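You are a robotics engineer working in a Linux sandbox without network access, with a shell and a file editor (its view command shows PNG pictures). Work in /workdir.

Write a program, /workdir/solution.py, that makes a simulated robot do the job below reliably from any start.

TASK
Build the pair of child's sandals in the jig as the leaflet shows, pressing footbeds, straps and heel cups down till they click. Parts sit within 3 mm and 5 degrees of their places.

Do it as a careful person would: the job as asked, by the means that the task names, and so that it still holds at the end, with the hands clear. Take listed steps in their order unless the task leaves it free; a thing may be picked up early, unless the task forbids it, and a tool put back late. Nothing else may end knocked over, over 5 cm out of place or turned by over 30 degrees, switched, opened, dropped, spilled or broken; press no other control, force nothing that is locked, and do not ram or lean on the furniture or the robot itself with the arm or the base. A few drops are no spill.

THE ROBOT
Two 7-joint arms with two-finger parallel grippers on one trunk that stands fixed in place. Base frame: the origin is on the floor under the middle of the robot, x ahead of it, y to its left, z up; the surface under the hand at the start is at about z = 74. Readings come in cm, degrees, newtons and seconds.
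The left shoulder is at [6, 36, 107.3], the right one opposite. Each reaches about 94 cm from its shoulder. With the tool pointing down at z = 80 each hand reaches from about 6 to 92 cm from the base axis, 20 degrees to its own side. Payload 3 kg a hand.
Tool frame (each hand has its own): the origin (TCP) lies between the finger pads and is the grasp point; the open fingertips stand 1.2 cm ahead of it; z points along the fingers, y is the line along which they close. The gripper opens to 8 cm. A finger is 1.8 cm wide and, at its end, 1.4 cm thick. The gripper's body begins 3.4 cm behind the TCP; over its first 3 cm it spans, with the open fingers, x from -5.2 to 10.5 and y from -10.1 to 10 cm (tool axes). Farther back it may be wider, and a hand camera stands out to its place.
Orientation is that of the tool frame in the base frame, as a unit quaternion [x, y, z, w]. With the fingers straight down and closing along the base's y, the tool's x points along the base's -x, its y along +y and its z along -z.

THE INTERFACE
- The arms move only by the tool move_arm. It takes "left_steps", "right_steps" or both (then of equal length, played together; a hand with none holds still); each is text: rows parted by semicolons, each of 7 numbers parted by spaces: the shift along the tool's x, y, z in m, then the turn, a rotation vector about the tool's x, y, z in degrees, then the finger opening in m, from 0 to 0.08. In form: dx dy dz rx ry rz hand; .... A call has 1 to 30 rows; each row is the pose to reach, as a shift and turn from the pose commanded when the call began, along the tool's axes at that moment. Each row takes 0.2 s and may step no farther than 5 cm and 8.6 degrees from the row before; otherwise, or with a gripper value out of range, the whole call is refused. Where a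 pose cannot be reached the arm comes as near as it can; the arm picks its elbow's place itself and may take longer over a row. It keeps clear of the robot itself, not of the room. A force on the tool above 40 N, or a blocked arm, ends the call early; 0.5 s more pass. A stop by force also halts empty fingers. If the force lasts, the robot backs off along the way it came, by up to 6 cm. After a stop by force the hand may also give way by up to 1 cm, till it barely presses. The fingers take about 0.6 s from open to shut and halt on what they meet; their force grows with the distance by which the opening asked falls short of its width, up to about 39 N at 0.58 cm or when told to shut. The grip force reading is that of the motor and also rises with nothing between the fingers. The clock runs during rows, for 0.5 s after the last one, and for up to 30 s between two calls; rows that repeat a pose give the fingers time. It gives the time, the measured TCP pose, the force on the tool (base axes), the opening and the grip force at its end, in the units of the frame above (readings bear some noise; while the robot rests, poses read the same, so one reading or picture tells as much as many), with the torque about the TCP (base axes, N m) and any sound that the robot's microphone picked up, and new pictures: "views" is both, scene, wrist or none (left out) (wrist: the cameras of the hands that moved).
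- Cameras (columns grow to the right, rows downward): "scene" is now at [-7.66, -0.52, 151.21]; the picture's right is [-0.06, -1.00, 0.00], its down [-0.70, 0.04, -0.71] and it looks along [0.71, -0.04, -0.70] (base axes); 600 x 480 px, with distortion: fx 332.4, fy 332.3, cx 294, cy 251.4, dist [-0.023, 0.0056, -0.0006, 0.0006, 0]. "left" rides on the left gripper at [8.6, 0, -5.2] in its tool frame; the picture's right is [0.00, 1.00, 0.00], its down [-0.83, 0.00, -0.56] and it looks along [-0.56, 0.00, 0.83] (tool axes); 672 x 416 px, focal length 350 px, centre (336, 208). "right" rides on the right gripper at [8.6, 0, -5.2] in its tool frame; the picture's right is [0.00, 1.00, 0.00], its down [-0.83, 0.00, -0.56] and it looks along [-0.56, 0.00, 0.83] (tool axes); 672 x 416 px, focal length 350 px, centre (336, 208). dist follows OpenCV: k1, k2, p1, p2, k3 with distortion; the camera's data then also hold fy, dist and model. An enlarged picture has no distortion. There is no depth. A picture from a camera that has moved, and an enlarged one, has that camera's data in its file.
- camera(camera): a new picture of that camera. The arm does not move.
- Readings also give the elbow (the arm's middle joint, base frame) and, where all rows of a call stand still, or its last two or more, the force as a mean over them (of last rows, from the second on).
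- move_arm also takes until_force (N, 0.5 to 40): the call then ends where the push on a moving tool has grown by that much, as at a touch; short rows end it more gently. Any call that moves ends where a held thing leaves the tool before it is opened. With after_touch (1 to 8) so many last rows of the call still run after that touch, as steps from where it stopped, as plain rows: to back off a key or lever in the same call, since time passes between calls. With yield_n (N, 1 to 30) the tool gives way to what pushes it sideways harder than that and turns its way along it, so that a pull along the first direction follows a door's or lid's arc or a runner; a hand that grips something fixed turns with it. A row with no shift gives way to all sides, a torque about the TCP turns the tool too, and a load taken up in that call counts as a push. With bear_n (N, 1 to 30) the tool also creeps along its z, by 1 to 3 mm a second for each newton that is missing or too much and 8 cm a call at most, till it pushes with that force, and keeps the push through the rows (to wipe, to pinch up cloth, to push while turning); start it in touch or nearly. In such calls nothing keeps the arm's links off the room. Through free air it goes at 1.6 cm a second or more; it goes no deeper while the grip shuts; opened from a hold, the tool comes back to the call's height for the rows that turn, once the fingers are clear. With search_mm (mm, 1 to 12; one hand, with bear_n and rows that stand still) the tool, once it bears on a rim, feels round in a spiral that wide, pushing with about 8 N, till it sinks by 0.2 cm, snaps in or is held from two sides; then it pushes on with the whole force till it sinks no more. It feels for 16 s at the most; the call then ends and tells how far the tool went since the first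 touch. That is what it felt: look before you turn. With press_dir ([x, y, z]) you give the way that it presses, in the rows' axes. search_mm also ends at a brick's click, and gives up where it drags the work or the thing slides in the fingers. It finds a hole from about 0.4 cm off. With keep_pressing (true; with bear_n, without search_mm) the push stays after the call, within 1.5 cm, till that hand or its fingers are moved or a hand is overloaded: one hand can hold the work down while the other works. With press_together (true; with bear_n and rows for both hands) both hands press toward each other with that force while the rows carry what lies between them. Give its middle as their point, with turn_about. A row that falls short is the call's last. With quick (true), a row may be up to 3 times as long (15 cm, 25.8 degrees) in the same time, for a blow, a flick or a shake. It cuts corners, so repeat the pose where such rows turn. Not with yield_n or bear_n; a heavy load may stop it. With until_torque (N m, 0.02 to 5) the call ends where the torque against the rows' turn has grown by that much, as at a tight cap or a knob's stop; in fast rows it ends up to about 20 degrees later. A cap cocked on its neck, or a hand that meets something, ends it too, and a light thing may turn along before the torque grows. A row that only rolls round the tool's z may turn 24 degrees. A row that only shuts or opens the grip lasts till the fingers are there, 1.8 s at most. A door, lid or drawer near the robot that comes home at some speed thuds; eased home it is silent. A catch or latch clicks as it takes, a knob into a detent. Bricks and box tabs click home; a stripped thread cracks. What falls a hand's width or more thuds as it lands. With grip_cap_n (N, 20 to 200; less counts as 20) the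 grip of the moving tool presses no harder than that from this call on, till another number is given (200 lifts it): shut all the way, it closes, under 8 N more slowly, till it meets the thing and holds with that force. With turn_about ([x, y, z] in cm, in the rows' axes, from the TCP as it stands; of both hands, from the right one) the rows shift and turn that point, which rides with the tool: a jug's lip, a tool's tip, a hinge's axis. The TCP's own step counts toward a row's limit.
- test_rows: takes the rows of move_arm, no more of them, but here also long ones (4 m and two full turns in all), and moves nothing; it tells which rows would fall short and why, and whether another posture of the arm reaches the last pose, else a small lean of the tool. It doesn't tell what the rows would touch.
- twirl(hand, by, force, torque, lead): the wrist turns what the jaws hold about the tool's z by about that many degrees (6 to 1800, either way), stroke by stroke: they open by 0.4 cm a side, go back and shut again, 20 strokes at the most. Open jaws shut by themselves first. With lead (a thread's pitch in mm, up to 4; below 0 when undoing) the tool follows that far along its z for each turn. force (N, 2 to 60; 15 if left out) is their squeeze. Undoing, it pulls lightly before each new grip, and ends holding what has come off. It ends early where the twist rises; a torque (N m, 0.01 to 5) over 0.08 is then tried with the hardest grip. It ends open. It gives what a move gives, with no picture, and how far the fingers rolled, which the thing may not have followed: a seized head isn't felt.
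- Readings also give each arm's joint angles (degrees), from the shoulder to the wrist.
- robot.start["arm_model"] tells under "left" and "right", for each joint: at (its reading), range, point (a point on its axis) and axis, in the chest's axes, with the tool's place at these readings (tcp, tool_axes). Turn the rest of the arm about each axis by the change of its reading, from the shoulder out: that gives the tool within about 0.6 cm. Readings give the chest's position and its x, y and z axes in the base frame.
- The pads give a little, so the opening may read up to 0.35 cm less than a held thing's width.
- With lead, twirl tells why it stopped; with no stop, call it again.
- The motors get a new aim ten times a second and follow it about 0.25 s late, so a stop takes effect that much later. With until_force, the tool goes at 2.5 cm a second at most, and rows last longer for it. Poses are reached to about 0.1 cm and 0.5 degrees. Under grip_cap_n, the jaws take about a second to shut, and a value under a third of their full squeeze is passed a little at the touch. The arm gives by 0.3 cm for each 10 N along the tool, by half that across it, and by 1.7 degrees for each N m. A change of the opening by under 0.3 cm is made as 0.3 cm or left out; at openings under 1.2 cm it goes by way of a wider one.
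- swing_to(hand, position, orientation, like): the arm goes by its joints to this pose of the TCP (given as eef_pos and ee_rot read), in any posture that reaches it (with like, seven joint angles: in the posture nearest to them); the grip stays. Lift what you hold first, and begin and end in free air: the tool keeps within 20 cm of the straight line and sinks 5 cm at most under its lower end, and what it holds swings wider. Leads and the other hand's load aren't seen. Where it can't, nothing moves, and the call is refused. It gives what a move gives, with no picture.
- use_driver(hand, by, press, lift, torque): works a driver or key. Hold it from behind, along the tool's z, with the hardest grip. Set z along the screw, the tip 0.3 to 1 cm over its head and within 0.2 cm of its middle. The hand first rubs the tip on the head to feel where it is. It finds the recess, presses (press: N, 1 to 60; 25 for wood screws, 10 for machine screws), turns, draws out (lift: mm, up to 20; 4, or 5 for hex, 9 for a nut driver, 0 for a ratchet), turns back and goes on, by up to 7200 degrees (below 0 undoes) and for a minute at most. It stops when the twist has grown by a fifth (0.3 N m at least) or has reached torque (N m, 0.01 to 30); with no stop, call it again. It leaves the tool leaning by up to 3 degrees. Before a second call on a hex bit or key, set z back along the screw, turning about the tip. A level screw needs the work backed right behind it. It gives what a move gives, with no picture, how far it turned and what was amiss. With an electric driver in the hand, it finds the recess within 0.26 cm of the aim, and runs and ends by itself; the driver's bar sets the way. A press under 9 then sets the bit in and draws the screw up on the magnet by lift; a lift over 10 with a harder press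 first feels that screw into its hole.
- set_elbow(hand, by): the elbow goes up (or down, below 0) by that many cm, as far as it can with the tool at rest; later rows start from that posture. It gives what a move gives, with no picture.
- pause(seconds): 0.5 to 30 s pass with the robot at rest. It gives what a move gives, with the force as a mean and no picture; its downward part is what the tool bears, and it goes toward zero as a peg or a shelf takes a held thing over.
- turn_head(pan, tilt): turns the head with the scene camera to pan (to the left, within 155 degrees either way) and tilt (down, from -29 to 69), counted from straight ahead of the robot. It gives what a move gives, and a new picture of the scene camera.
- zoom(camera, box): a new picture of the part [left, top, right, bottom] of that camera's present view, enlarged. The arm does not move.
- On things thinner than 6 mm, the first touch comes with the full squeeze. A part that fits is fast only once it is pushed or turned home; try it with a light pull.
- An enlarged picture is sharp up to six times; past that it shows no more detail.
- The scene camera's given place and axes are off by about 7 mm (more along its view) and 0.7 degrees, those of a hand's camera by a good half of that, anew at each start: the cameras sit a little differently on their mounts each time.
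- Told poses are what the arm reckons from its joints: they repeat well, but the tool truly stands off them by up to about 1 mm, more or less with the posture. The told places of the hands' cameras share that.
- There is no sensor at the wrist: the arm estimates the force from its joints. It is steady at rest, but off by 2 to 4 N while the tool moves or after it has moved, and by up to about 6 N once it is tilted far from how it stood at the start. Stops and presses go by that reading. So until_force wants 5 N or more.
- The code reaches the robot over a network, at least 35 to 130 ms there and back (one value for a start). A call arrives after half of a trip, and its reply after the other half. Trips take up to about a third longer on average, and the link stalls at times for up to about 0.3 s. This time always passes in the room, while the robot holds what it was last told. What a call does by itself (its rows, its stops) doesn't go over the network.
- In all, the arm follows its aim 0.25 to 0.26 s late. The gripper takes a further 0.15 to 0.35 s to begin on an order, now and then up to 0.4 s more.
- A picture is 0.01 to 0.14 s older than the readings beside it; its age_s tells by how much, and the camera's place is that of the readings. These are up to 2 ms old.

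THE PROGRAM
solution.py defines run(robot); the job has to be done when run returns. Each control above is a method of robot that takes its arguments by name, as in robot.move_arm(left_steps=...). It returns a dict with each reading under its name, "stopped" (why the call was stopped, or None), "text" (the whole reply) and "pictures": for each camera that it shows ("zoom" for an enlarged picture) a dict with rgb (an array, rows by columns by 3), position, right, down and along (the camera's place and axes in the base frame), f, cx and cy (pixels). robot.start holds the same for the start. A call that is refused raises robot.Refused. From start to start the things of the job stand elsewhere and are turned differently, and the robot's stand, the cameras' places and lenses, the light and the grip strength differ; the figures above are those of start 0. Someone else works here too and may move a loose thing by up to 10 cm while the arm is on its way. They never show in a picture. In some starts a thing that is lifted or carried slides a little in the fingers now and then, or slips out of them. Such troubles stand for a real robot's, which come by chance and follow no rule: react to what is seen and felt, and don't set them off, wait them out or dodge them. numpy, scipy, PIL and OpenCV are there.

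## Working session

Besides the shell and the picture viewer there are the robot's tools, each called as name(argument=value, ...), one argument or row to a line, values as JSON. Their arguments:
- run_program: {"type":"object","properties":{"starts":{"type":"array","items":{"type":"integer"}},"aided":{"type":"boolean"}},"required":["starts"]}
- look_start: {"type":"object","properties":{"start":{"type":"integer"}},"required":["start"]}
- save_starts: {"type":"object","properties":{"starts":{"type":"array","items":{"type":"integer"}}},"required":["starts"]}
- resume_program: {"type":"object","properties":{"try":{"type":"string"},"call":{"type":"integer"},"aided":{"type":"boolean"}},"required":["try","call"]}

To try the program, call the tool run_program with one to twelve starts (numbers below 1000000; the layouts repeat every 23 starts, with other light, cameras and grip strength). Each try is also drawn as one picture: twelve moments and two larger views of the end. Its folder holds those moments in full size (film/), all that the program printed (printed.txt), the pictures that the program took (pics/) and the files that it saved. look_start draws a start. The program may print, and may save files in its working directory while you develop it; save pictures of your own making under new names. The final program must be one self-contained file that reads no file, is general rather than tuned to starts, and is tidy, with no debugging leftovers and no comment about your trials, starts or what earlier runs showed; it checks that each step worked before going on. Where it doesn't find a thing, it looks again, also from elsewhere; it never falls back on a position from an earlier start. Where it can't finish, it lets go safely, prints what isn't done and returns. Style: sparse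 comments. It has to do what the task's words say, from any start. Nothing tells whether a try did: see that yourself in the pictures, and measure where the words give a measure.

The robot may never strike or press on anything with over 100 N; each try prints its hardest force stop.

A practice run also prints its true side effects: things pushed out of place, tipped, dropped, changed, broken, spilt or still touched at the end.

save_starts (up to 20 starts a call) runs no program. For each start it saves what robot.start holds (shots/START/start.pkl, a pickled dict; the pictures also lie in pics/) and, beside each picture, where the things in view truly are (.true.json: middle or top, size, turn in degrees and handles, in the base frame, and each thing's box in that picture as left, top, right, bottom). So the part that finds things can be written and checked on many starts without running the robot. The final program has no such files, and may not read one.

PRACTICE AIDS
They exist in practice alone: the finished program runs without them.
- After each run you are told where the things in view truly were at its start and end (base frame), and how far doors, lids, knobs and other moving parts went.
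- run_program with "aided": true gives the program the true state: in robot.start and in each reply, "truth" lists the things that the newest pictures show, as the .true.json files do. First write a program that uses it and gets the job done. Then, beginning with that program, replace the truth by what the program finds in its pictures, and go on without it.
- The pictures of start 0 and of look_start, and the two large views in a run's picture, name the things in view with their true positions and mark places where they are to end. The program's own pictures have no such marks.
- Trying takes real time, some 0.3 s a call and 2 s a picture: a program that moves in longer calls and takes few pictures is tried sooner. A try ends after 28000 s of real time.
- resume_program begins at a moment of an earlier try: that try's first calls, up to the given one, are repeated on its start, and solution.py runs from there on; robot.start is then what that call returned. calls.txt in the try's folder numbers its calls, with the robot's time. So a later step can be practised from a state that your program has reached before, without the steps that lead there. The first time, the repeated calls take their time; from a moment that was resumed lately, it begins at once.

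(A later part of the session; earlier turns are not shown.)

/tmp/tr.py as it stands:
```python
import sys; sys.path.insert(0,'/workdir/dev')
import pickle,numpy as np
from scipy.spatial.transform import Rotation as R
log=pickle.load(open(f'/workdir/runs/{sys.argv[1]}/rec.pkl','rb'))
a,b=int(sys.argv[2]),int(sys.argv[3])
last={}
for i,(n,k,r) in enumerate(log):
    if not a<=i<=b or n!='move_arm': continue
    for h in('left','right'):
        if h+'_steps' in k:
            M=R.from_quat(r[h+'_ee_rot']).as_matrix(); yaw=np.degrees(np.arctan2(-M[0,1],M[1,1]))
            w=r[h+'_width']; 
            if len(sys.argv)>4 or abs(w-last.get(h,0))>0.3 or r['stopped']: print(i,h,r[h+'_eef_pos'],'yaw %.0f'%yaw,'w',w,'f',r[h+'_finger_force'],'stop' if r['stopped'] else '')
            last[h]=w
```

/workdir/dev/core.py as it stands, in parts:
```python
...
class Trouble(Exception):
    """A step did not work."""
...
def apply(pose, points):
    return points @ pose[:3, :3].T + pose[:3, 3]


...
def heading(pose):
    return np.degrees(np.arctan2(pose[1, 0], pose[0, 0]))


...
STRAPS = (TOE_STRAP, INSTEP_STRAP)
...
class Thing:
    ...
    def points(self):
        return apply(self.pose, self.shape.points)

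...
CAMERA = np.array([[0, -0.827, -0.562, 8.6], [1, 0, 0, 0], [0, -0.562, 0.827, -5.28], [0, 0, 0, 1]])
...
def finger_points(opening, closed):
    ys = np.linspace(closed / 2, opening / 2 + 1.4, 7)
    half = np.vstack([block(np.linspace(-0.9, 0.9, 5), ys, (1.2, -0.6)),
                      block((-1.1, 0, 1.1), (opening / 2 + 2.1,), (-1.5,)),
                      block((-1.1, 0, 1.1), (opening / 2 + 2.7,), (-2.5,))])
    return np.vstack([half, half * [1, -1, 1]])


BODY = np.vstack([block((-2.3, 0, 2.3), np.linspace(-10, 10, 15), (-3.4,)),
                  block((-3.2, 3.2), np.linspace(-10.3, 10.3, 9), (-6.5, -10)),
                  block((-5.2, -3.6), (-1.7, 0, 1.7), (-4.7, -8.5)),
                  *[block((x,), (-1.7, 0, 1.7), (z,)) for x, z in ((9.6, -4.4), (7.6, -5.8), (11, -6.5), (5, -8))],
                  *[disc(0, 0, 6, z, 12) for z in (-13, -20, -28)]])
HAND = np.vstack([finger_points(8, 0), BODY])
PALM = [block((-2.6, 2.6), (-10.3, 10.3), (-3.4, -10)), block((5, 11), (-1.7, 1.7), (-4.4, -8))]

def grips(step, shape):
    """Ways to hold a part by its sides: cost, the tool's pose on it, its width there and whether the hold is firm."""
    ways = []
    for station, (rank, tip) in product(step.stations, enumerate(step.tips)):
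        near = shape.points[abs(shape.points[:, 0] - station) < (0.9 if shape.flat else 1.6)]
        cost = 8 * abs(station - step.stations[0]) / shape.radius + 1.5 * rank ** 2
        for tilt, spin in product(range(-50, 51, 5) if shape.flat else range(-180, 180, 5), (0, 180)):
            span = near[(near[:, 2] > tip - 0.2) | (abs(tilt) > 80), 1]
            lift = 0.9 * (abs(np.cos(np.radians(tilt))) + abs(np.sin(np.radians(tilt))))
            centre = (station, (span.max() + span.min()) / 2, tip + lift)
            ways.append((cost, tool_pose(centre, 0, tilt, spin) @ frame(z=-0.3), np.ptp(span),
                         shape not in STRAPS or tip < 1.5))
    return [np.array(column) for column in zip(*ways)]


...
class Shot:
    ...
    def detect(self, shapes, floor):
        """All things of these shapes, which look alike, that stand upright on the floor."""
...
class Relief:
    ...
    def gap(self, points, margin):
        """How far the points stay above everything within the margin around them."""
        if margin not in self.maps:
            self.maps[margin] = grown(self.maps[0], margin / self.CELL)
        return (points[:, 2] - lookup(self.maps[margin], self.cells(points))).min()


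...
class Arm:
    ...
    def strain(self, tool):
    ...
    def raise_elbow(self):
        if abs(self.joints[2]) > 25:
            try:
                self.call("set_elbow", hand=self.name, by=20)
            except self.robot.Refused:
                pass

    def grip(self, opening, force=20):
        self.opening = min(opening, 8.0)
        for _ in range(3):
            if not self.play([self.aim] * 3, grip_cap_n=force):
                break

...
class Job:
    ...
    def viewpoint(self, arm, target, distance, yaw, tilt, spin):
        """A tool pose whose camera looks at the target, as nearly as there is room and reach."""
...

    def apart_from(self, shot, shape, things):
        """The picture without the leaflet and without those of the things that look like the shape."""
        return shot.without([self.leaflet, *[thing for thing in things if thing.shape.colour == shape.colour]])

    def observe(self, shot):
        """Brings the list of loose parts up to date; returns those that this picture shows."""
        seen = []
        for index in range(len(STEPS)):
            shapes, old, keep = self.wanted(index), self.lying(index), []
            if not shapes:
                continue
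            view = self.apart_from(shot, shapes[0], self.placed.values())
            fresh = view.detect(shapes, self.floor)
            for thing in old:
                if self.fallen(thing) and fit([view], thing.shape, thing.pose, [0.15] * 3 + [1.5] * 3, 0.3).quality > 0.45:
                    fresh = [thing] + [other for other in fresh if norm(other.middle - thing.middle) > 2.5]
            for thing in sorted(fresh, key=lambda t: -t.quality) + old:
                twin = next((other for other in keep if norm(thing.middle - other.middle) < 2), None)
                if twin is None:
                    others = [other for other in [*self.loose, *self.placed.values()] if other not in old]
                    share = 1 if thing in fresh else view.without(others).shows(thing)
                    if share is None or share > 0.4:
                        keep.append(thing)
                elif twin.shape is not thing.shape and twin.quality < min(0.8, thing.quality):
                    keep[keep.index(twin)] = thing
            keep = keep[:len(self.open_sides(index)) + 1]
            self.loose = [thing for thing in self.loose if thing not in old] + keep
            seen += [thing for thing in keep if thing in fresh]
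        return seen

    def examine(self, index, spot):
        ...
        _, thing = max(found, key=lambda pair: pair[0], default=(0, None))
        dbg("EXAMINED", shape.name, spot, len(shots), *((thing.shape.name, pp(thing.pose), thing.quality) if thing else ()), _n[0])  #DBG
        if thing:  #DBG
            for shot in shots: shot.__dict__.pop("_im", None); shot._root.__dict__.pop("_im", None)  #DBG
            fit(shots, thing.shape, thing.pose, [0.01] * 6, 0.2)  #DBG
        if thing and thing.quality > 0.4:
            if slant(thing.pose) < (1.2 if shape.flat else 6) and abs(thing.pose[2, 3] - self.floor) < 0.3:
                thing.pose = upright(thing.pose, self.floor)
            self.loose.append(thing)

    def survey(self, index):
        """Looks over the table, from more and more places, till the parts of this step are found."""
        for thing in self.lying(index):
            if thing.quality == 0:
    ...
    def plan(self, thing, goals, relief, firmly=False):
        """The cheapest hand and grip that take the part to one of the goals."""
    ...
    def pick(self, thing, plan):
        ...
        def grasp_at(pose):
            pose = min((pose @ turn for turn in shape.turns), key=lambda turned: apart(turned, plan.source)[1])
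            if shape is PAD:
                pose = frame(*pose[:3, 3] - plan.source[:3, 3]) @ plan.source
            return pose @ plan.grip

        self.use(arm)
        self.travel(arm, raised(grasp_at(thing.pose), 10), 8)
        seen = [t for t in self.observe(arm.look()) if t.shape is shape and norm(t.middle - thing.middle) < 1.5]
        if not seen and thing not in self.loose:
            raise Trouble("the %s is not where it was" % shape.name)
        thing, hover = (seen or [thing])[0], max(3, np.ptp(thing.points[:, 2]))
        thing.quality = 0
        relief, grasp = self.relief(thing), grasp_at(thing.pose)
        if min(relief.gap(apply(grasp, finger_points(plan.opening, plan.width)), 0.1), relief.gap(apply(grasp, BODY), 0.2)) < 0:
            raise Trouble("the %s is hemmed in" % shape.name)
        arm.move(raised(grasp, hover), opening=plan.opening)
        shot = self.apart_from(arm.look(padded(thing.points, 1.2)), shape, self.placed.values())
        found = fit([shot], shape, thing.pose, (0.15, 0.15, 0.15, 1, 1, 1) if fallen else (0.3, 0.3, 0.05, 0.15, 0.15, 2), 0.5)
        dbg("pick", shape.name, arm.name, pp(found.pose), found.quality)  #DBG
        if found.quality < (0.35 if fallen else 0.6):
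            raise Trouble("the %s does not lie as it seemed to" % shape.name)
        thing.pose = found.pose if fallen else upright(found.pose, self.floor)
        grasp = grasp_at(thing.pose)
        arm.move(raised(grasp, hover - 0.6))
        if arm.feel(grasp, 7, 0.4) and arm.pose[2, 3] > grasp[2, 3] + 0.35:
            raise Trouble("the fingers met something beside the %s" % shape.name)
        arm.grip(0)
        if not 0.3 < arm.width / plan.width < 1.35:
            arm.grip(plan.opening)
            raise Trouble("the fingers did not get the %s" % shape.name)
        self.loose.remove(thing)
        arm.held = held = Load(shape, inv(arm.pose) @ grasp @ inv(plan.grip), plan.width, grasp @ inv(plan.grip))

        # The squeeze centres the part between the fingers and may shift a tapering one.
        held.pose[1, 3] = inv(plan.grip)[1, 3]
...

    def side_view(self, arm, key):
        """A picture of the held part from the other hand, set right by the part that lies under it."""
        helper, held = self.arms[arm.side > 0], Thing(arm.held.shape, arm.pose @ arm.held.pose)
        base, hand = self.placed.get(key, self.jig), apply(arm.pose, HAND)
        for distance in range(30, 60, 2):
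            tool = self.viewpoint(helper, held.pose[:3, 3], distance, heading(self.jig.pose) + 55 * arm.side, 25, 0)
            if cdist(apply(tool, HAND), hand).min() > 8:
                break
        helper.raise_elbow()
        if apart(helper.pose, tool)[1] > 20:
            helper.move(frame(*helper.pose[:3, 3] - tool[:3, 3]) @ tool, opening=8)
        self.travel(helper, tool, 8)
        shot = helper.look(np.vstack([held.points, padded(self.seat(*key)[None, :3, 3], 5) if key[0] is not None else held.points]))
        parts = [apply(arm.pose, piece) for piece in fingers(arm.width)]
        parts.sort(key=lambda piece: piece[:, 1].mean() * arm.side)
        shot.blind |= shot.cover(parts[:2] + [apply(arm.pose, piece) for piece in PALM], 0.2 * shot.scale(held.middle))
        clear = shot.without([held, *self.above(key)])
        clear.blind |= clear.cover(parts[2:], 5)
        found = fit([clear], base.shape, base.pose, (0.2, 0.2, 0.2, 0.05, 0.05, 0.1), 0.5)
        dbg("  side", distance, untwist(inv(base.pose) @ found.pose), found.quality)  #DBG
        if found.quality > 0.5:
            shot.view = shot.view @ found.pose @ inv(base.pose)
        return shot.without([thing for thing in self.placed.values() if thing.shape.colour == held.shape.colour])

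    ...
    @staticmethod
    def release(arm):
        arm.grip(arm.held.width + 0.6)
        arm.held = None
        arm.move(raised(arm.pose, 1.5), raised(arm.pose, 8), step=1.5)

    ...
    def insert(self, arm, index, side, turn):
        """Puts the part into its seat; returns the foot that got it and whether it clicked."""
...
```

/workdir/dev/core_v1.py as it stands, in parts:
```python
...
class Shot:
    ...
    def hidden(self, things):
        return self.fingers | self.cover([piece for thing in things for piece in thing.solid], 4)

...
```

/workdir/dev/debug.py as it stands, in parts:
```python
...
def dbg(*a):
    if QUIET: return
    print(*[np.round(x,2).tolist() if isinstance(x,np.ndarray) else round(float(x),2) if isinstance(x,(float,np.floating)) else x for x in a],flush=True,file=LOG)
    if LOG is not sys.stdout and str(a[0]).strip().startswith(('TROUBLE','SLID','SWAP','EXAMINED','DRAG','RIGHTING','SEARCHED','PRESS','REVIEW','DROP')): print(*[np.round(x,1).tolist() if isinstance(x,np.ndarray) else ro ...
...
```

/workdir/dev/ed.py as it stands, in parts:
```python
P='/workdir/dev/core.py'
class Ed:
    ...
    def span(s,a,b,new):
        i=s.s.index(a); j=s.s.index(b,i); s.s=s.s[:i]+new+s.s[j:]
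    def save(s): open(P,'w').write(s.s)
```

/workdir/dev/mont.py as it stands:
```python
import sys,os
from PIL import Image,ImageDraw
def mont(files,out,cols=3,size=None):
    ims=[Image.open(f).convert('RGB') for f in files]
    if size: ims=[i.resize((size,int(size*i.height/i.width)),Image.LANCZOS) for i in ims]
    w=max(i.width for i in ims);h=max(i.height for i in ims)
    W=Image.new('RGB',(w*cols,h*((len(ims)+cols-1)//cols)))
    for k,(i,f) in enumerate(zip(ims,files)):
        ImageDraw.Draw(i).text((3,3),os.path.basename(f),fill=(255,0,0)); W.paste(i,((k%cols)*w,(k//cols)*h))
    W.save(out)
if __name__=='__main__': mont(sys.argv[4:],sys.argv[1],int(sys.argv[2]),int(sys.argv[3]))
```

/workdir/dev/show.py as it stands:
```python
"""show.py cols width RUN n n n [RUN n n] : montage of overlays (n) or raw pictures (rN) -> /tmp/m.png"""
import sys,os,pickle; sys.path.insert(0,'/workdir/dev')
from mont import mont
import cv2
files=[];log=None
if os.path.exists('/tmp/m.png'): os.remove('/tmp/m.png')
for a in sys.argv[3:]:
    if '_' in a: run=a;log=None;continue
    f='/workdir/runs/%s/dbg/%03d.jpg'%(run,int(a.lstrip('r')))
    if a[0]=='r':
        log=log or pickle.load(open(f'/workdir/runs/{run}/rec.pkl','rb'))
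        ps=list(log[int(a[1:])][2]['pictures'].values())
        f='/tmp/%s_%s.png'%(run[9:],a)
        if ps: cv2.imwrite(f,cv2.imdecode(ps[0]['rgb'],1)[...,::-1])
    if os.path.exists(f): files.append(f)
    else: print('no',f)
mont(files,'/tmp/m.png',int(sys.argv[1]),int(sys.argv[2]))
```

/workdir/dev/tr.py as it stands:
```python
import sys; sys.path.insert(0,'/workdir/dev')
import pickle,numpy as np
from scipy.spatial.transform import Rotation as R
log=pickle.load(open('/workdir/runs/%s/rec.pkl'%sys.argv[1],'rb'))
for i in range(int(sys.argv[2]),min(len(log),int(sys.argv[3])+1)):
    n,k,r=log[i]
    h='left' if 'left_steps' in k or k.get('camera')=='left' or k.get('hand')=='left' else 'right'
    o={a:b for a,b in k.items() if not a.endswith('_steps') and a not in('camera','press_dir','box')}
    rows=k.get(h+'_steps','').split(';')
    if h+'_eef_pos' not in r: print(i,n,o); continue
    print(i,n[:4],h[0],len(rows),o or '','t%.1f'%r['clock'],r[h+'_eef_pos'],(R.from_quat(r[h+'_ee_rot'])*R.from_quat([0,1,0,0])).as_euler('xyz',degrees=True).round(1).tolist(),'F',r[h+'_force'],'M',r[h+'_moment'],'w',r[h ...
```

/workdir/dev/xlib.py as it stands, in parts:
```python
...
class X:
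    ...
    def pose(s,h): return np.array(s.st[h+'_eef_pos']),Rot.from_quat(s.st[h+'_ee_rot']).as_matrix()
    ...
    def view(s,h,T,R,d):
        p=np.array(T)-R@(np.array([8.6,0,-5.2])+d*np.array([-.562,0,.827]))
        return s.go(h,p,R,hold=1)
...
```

```bash
cd /workdir && sed -n 162,175p runs/019_start4/log.txt | cut -c1-170; python3 dev/tr.py 019_start4 319 349 | cut -c1-160; ls runs/019_start4/dbg | awk '$0>"319" && $0<"366"' | tr '\n' ' '; python3 dev/show.py 4 480 019_start4 323 327 334 338 r338 341 342 346 349 019_start10 160 158
```

```text
PLAN instep strap 1 2.43 True right [0.0, 2.6, 0.0, -0.0] 6.13 319
pick instep strap right [57.97, 18.09, 74.05, 0.03, -0.14, -0.4] 0.88
  gripped [0.02, -0.01, 0.08, -0.13, 0.1, 0.01] 0.99 2.24 0.0
  grip 1 [-0.0, -0.01, 0.0, -0.01, -0.04, 0.07] 0.27 2.84 5.0 -0.01 334
  base left footbed [-0.01, -0.05, -0.01, -0.0, -0.05, -0.07] 1.0
  side 34 [-0.05, 0.11, 0.02, 0.01, 0.03, 0.13] 0.92
  grip 2 [0.03, -0.04, 0.01, 0.3, 0.68, 1.39] 0.32 6.97 5.0 -0.01 338
TROUBLE the instep strap is not in the fingers as it should be 338
  grip 1 [-0.01, -0.05, -0.01, 0.0, 0.14, -0.47] 0.15 1.56 5.11 -0.0 343
     [344] stopped in row 25 (right hand): force
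REVIEW []
PLAN instep strap 1 2.42 True right [0.0, 2.6, 0.0, 180.0] 6.13 347
TROUBLE the instep strap is not where it was 349
EXAMINED instep strap [87.73, -16.42, 75.52] 0 365
319 zoom {}
320 move r 27  t519.3 [59.93, 14.82, 86.62] [0.1, 0.0, 160.2] F [1.8, -1.5, -1.5] M [0.34, 0.09, 0.08] w 7.98 0.0  
321 move r 8  t521.4 [58.12, 18.11, 86.65] [0.2, -0.1, 179.5] F [2.2, 0.3, -1.2] M [0.03, -0.04, 0.09] w 7.98 0.0  
322 camera {}
323 move r 3  t522.9 [58.18, 18.05, 81.35] [0.0, 0.0, 179.3] F [0.6, -1.1, -0.1] M [0.18, -0.05, 0.13] w 6.09 0.1  
324 zoom {}
325 move r 2  t523.9 [58.07, 18.09, 80.8] [0.0, 0.0, 179.4] F [1.1, -2.1, -1.3] M [0.34, 0.06, 0.15] w 6.09 0.1  
326 move r 12 {'until_force': 7} t527.0 [57.99, 18.16, 76.68] [0.0, 0.0, 179.4] F [1.6, -0.1, -0.3] M [-0.01, 0.02, 0.22] w 6.09 0.1  
327 move r 3 {'grip_cap_n': 20} t529.9 [57.98, 18.17, 76.67] [-0.1, -0.0, 179.7] F [1.6, -1.6, -1.5] M [0.14, 0.02, 0.2] w 2.24 18.0  
328 zoom {}
329 move r 4  t531.3 [57.98, 18.13, 79.18] [-0.1, -0.0, 179.7] F [0.1, 0.3, -0.8] M [0.1, -0.14, -0.01] w 2.24 17.8  
330 move r 28  t537.5 [73.01, 0.59, 81.5] [0.1, 0.1, 15.2] F [1.7, 0.4, -1.0] M [-0.03, 0.02, 0.1] w 2.24 18.2  
331 move r 7  t539.4 [74.35, -1.02, 81.66] [-0.3, 0.1, 0.5] F [0.7, 0.8, -1.0] M [-0.01, 0.01, 0.12] w 4.93 21.1  
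332 move r 2  t540.9 [74.35, -1.01, 81.65] [-0.3, 0.1, 0.5] F [0.9, 0.9, -1.1] M [-0.01, 0.02, 0.12] w 4.97 19.9  
333 move r 2  t541.8 [74.35, -1.01, 81.65] [-0.3, 0.1, 0.5] F [0.8, 0.7, -1.2] M [0.0, 0.01, 0.12] w 5.0 20.0  
334 zoom {}
335 set_ l 1 {'hand': 'left', 'by': 20} t542.8 [60.0, 38.99, 95.99] [0.1, 0.1, -0.3] F [-1.6, 0.1, 0.1] M [-0.1, -0.14, -0.06] w 8.01 0.1  
336 move l 16  t546.5 [60.04, 38.95, 95.93] [-0.1, -24.7, -55.1] F [-2.0, -1.4, -0.6] M [0.26, -0.38, 0.0] w 8.01 0.1  
337 move l 10  t549.6 [63.99, 13.47, 97.51] [-0.1, -24.7, -55.1] F [-3.7, 0.0, -2.2] M [0.02, -0.46, 0.02] w 8.01 0.1  
338 zoom {}
339 move l 16  t554.1 [60.02, 39.02, 96.01] [0.2, -0.1, -0.2] F [0.5, -1.4, -1.4] M [0.12, -0.11, -0.21] w 8.01 0.1  
340 move r 3  t555.2 [74.35, -1.03, 83.59] [-0.3, 0.1, 0.5] F [3.4, 0.1, -1.8] M [0.08, 0.34, 0.03] w 5.08 20.4  
341 move r 28  t561.5 [59.37, 10.99, 80.52] [0.0, -0.1, 165.2] F [2.6, 0.9, -2.1] M [-0.12, 0.12, 0.1] w 5.11 21.3  
342 move r 7  t563.4 [58.0, 12.03, 80.2] [0.0, -0.1, 179.9] F [0.4, -0.2, -1.1] M [0.04, -0.19, 0.07] w 5.11 21.7  
343 zoom {}
344 move r 30 {'until_force': 5} t569.1 [58.0, 12.08, 76.5] [0.0, -0.1, 179.9] F [1.6, -1.2, -0.2] M [0.22, -0.09, 0.37] w 5.11 21.6  stopped in row 25 (right h
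345 move r 3 {'grip_cap_n': 20} t570.7 [58.0, 12.08, 76.5] [0.0, -0.1, 179.9] F [1.8, -1.1, -0.2] M [0.21, -0.08, 0.36] w 5.53 0.1  
346 move r 8  t572.9 [58.01, 12.01, 84.45] [0.0, -0.1, 179.8] F [1.4, -0.1, -2.2] M [0.05, 0.05, 0.21] w 5.21 0.0  
347 move r 3  t574.0 [57.99, 12.04, 87.01] [0.0, -0.1, 179.9] F [1.4, -0.3, -1.7] M [0.11, -0.07, 0.35] w 5.21 0.1  
348 move r 2  t575.5 [57.98, 11.94, 86.62] [-0.0, -0.1, -179.5] F [1.4, 0.1, -0.5] M [0.04, -0.09, 0.33] w 8.01 0.0  
349 camera {}
319.jpg 322.jpg 324.jpg 328.jpg 334.jpg 338.jpg 343.jpg 357.jpg no /workdir/runs/019_start4/dbg/323.jpg
no /workdir/runs/019_start4/dbg/327.jpg
no /workdir/runs/019_start4/dbg/341.jpg
no /workdir/runs/019_start4/dbg/342.jpg
no /workdir/runs/019_start4/dbg/346.jpg
no /workdir/runs/019_start4/dbg/349.jpg
no /workdir/runs/019_start10/dbg/160.jpg
```

View /tmp/m.png

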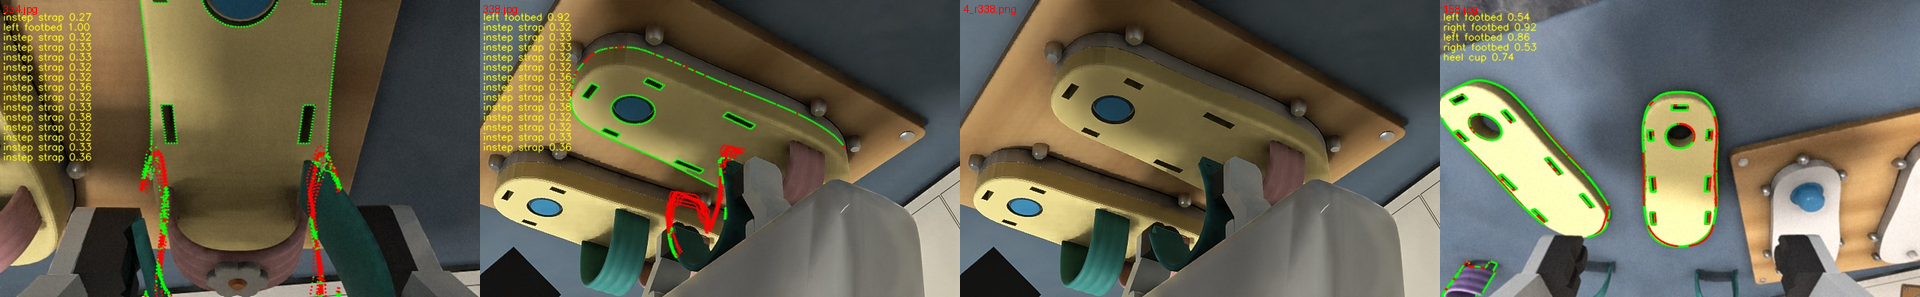

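```bash
cd /workdir && sed -n 66,80p runs/019_start10/log.txt | cut -c1-170; python3 dev/tr.py 019_start10 155 175 | cut -c1-160;  python3 dev/show.py 3 640 019_start10 r158 r160 174 019_start4 r357 r369 r381 r382 r368 r356; python3 dev/tr.py 019_start4 349 400 | grep -E "camera|zoom"| tr '\n' ' '
```

```text
  in [0.03, -0.03, -0.12, 0.08, -0.02, 0.03] [0.5, -1.1, 2.2]
  base right outsole [-0.01, 0.01, 0.02, -0.02, 0.01, 0.04] 1.0
sits heel pad -1 [0.01, 0.04, -0.0, 0.15, -0.08, 0.55] 0.72
PLAN left footbed 1 4.85 True right [-5.5, 1.45, 0.0, 180.0] 6.8 155
pick left footbed right [68.68, -16.72, 74.0, 0.0, 0.0, -11.11] 0.0
TROUBLE the left footbed does not lie as it seemed to 160
EXAMINED left footbed [63.19, -18.78, 74.5] 3 left footbed [63.44, -18.81, 73.97, 0.3, 0.04, -14.97] 1.0 169
PLAN left footbed 1 1.64 True left [-1.53, 1.52, 5.0, 180.0] 7.23 169
pick left footbed left [63.39, -18.67, 74.0, -0.0, 0.03, -14.89] 0.95
  gripped [-0.03, 0.02, -0.01, -0.17, 0.27, -0.36] 0.93 5.13 -0.02
  grip 1 [0.02, -0.01, 0.02, -0.02, 0.0, 0.03] 0.91 37.8 5.13 -0.0 182
  base left outsole [-0.04, 0.05, 0.01, -0.01, 0.04, -0.06] 0.99
  grip 1 [-0.0, -0.0, -0.05, 0.04, 0.0, 0.03] 0.89 40.0 5.92 -0.0 186
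     [189] stopped in row 12 (left hand): force
  in [0.04, 0.0, 0.15, -0.01, 0.01, -0.01] [1.2, 0.3, 2.8]
155 zoom {}
156 move l 18  t278.4 [60.05, 39.01, 95.88] [-0.3, -0.0, -0.2] F [0.8, -1.9, 1.3] M [0.08, -0.16, -0.05] w 2.55 0.0  
157 move r 10  t280.9 [63.35, -15.69, 85.43] [0.4, -0.1, -11.1] F [0.7, 0.9, 0.9] M [-0.15, 0.04, 0.03] w 8.0 0.0  
158 camera {}
159 move r 4  t282.9 [63.31, -15.63, 78.46] [0.2, 0.0, -11.1] F [0.4, 1.6, 0.7] M [-0.19, 0.1, 0.11] w 6.8 0.1  
160 zoom {}
161 move r 7  t284.9 [63.28, -15.57, 87.05] [0.2, 0.0, -11.1] F [0.1, 1.3, -0.3] M [-0.15, 0.05, 0.1] w 6.8 0.1  
162 move r 30  t291.5 [65.5, -16.83, 90.88] [-11.4, 13.4, 148.9] F [0.4, 1.7, 0.8] M [-0.06, 0.33, 0.02] w 8.0 0.0  
163 move r 13  t294.6 [66.1, -17.11, 91.93] [0.0, 21.9, -169.7] F [0.5, 1.6, 0.4] M [-0.18, 0.18, 0.1] w 8.0 0.2  
164 zoom {}
165 move r 29  t301.1 [60.93, -15.87, 91.16] [-7.4, -8.6, 30.7] F [0.4, 1.4, 1.3] M [-0.03, 0.03, 0.11] w 8.0 0.1  
166 move r 17  t305.1 [58.85, -15.32, 90.83] [0.1, -8.0, -34.7] F [-0.4, 1.3, -0.2] M [-0.2, 0.23, 0.04] w 8.0 0.1  
167 zoom {}
168 move r 20  t309.8 [59.64, -24.48, 90.76] [-0.0, -8.0, 54.9] F [1.5, 2.8, 1.2] M [-0.35, 0.2, -0.02] w 8.0 0.0  
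169 zoom {}
170 move r 13  t316.9 [60.01, -38.99, 96.0] [0.3, -0.1, -0.0] F [-0.2, 3.1, 0.1] M [-0.2, 0.08, 0.09] w 8.0 0.1  
171 move l 20  t321.4 [62.05, -18.33, 85.38] [0.2, -4.7, -15.0] F [-0.5, -0.4, 1.7] M [-0.07, -0.02, 0.09] w 8.0 0.0  
172 camera {}
173 move l 4  t323.4 [62.04, -18.16, 78.38] [-0.1, -5.2, -14.9] F [0.9, -1.3, 0.2] M [0.26, 0.0, -0.01] w 7.4 0.1  
174 camera {}
175 move l 2  t324.5 [62.05, -18.16, 77.83] [-0.1, -5.2, -14.9] F [0.4, 0.0, 0.8] M [0.05, -0.17, 0.09] w 7.4 0.0  
no /tmp/4_r369.png
no /tmp/4_r381.png
no /tmp/4_r368.png
no /tmp/4_r356.png
349 camera {} 353 camera {} 357 camera {} 360 zoom {} 363 zoom {} 365 zoom {} 367 camera {} 372 zoom {} 375 zoom {} 377 zoom {} 379 camera {} 382 camera {} 385 zoom {} 388 zoom {} 390 zoom {} 394 camera {} 398 camera {} 
```

View /tmp/m.png

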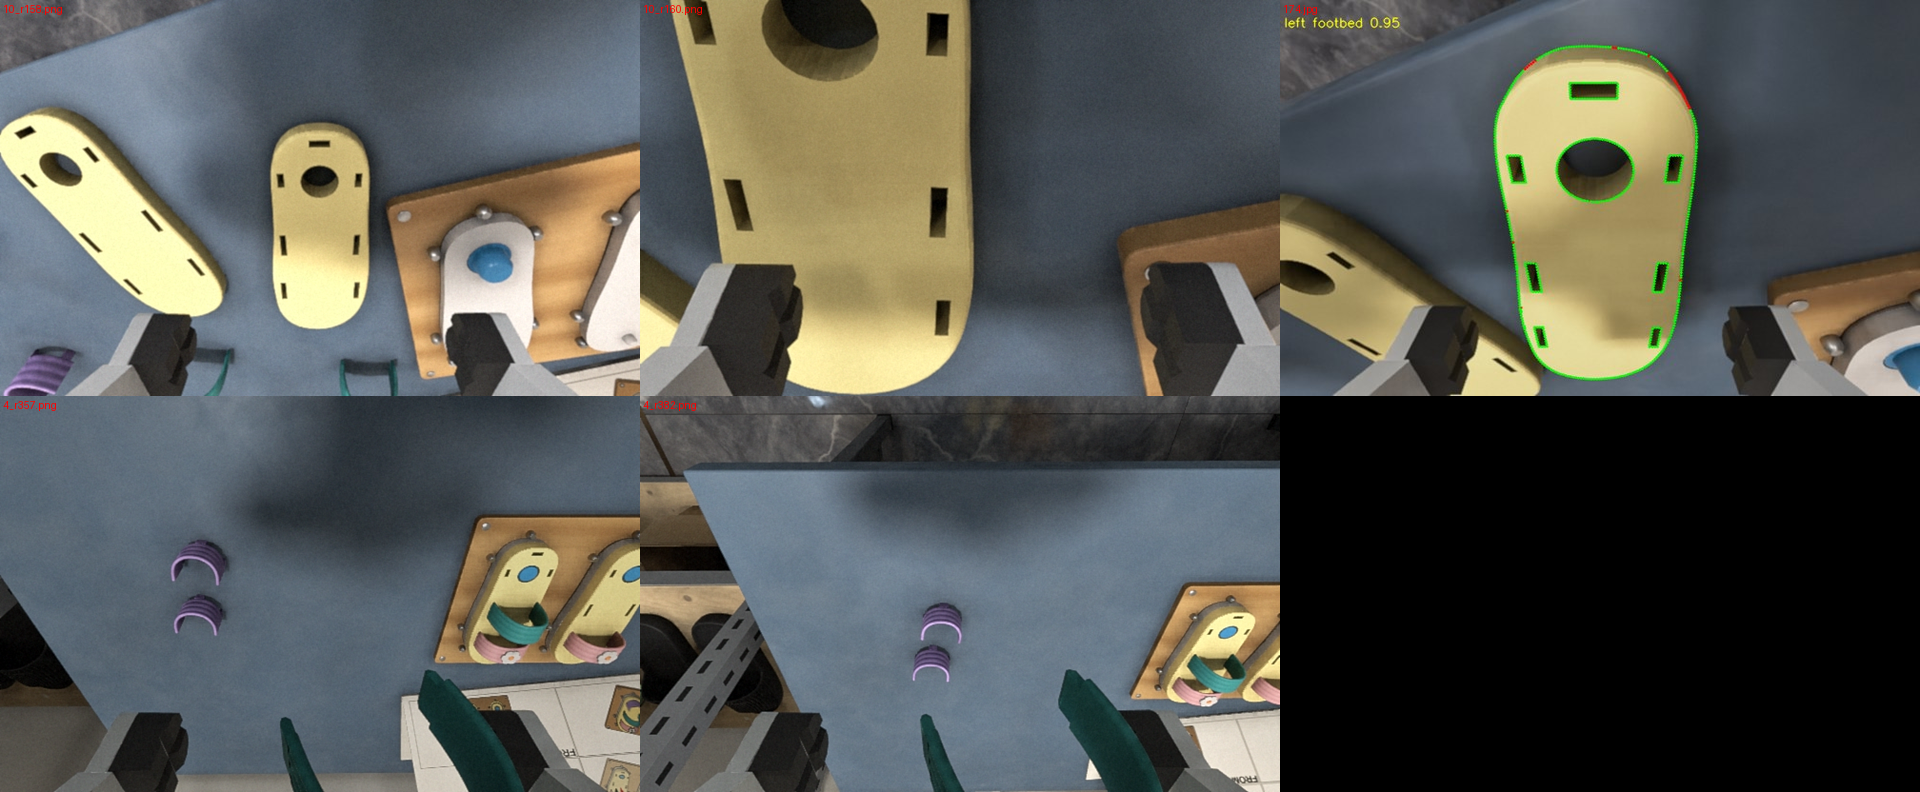

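```bash
cd /workdir
cat dev/ed.py; cat > /tmp/e1.py <<'E'
import sys; sys.path.insert(0,'/workdir/dev')
from ed import Ed
e=Ed()
e("shape not in STRAPS or tip < 1.5))","shape not in STRAPS or tip < 1.2))")
e('''        thing.quality = 0
        relief, grasp = self.relief(thing), grasp_at(thing.pose)
        if min(relief.gap(apply(grasp, finger_points(plan.opening, plan.width)), 0.1), relief.gap(apply(grasp, BODY), 0.2)) < 0:
            raise Trouble("the %s is hemmed in" % shape.name)
''','''        grasp = grasp_at(thing.pose)
        if self.relief(thing).gap(apply(grasp, np.vstack([finger_points(plan.opening, plan.width), BODY])), 0) < 0:
            raise Trouble("the %s is hemmed in" % shape.name)
        thing.quality = 0
''')
e('''def grips(step, shape):''','''def hidden(points, eye):
    """The share of the points that the palm hides from the eye."""
    rays = points + np.linspace(0, 1, 60)[:, None, None] * (eye - points)
    return np.any([((rays > box.min(0)) & (rays < box.max(0))).all(2) for box in PALM], axis=(0, 1)).mean()


def grips(step, shape):''')
e.span('''    def side_view(self, arm, key):''','''        helper.raise_elbow()
''','''    def sidelong(self, helper, arm, held):
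        """A pose from which the helper sees the held part past the hand that holds it."""
        hand, ways = apply(arm.pose, HAND), []
        foot = arm.held.points[held.shape.points[:, 2] < 1.6]
        for tilt, yaw in product((25, 38), (55, 75, 95, 35)):
            for distance in range(30, 60, 2):
                tool = self.viewpoint(helper, held.pose[:3, 3], distance, heading(self.jig.pose) + yaw * arm.side, tilt, 0)
                if cdist(apply(tool, HAND), hand).min() > 8:
                    break
            share = hidden(foot, (inv(arm.pose) @ tool @ CAMERA)[:3, 3])
            ways.append((share + 0.02 * len(ways) + (helper.strain(tool) > 20), tool))
            if ways[-1][0] < 0.25:
                break
        dbg("  sidelong", [way[0] for way in ways], distance)  #DBG
        return min(ways, key=lambda way: way[0])[1]

    def side_view(self, arm, key):
        """A picture of the held part from the other hand, set right by the part that lies under it."""
        helper, held = self.arms[arm.side > 0], Thing(arm.held.shape, arm.pose @ arm.held.pose)
        base, tool = self.placed.get(key, self.jig), self.sidelong(helper, arm, held)
''')
e('dbg("  side", distance, ','dbg("  side", ')
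e('''    def release(arm):
        arm.grip(arm.held.width + 0.6)''','''    def release(arm, play=0.6):
        arm.grip(max(arm.held.width, arm.width) + play)''')
e('''        self.loose.append(thing)
        self.release(arm)

    def hover''','''        self.loose.append(thing)
        roomy = self.relief(thing).gap(apply(arm.pose, finger_points(max(held.width, arm.width) + 1.6, 0)), 0.2) > -0.1
        self.release(arm, 0.6 + roomy)

    def hover''')
e('''            fresh = view.detect(shapes, self.floor)
''','''            fresh = [thing for thing in view.detect(shapes, self.floor) if not self.over_jig(thing)]
''')
e('''    def apart_from(self''','''    def over_jig(self, thing):
        return (abs(apply(inv(self.jig.pose), thing.points)[:, :2]) < (9.6, 10)).all(1).any()

    def apart_from(self''')
e.save()
E
python3 /tmp/e1.py && grep -n -A22 "def side_view" dev/core.py | head -30; cat dev/t_plan.py
```

```text
P='/workdir/dev/core.py'
class Ed:
    def __init__(s): s.s=open(P).read()
    def __call__(s,a,b,n=1):
        assert s.s.count(a)>=1,a
        assert n==0 or s.s.count(a)==n,(a,s.s.count(a))
        s.s=s.s.replace(a,b)
    def span(s,a,b,new):
        i=s.s.index(a); j=s.s.index(b,i); s.s=s.s[:i]+new+s.s[j:]
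    def save(s): open(P,'w').write(s.s)
1285:    def side_view(self, arm, key):
1286-        """A picture of the held part from the other hand, set right by the part that lies under it."""
1287-        helper, held = self.arms[arm.side > 0], Thing(arm.held.shape, arm.pose @ arm.held.pose)
1288-        base, tool = self.placed.get(key, self.jig), self.sidelong(helper, arm, held)
1289-        helper.raise_elbow()
1290-        if apart(helper.pose, tool)[1] > 20:
1291-            helper.move(frame(*helper.pose[:3, 3] - tool[:3, 3]) @ tool, opening=8)
1292-        self.travel(helper, tool, 8)
1293-        shot = helper.look(np.vstack([held.points, padded(self.seat(*key)[None, :3, 3], 5) if key[0] is not None else held.points]))
1294-        parts = [apply(arm.pose, piece) for piece in fingers(arm.width)]
1295-        parts.sort(key=lambda piece: piece[:, 1].mean() * arm.side)
1296-        shot.blind |= shot.cover(parts[:2] + [apply(arm.pose, piece) for piece in PALM], 0.2 * shot.scale(held.middle))
1297-        clear = shot.without([held, *self.above(key)])
1298-        clear.blind |= clear.cover(parts[2:], 5)
1299-        found = fit([clear], base.shape, base.pose, (0.2, 0.2, 0.2, 0.05, 0.05, 0.1), 0.5)
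1300-        dbg("  side", untwist(inv(base.pose) @ found.pose), found.quality)  #DBG
1301-        if found.quality > 0.5:
1302-            shot.view = shot.view @ found.pose @ inv(base.pose)
1303-        return shot.without([thing for thing in self.placed.values() if thing.shape.colour == held.shape.colour])
1304-
1305-    def above(self, key):
1306-        """The placed parts that may hide the one with this key."""
1307-        return [thing for (index, _), thing in self.placed.items() if key[0] is None or index > key[0]]
"""plans every layout offline from the true poses; optional jitter of one part"""
import sys,os,pickle,json,time,types; sys.path.insert(0,'/workdir/dev')
import numpy as np,replay
g=replay.module(); globals().update({k:v for k,v in g.items() if not k.startswith('__')}); os.makedirs('/tmp/rp',exist_ok=True); os.chdir('/tmp/rp')
names=['outsole','pad','footbed','toe','instep','cup']
def setup(s):
    st=pickle.load(open(f'/workdir/shots/{s}/start.pkl','rb'));rb=types.SimpleNamespace(start=st,Refused=KeyError)
    job=Job(rb); T={}
    for c in ('scene','left','right'):
        for o in json.load(open(f'/workdir/shots/{s}/pics/000_{c}.true.json'))['things']: T[(o['name'],tuple(o['centre']))]=o
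    for o in T.values():
        for i,n in enumerate(names):
            if n in o['name']:
                sh=STEPS[i].shapes[-1 if 'right' in o['name'] else 1]
                job.loose.append(Thing(sh,frame(*o['centre'][:2],74,o['yaw']+90)@frame(*-sh.middle[:2])))
    best=None
    for arm in job.arms:
        shot=Shot(st['pictures'][arm.name],arm)
        for blob,_ in shot.blobs(JIG,74.8):
            _,pose=shot.match(JIG,blob,74.4,[frame(yaw=y) for y in range(-20,21,4)])[0]
            f=fit([shot],JIG,pose,(1,1,.5,.5,.5,5),1.)
            if abs(f.pose[1,3])<25 and (best is None or f.quality>best[0].quality): best=(f,shot)
    job.jig=Thing(JIG,upright(best[0].pose,74.8)); job.find_leaflet([Shot(st['pictures'][a.name],a) for a in job.arms])
    job.field=cv2.convexHull(np.vstack([t.points[:,:2] for t in [job.jig,*job.loose]]).astype(np.float32))
    return job
def simulate(job):
    out=[]
    for i in range(6):
        for _ in range(6):
            if not job.open_sides(i): break
            try:
                side,thing,plan,direct=job.choose(i)
                if not plan.arm: raise Trouble('no plan')
            except Trouble as e:
                out.append('FAIL '+str(e)+str([t.middle.round() for t in job.lying(i)]))
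                for side in job.open_sides(i): job.placed[i,side]=Thing(STEPS[i].shapes[side],job.seat(i,side))
                job.loose=[t for t in job.loose if t not in job.lying(i)]; break
            out.append('%s%s%.0f%s'%(names[i][:2],plan.arm.name[0].upper(),plan.cost,'' if direct else '>'))
            job.loose.remove(thing)
            if direct: job.placed[i,side]=Thing(thing.shape,job.seat(i,side))
            else: job.loose.append(Thing(thing.shape,plan.goal))
    return out
if __name__=='__main__':
  g['dbg']=lambda *a:None
  for s in map(int,sys.argv[1:]):
    job=setup(s); t0=time.time(); out=simulate(job)
    print(s,pp(job.jig.pose)[[0,1,5]].round(),(inv(job.jig.pose)@job.leaflet.pose)[:2,3].round(),'%.0fs'%(time.time()-t0),*out,flush=True)
```

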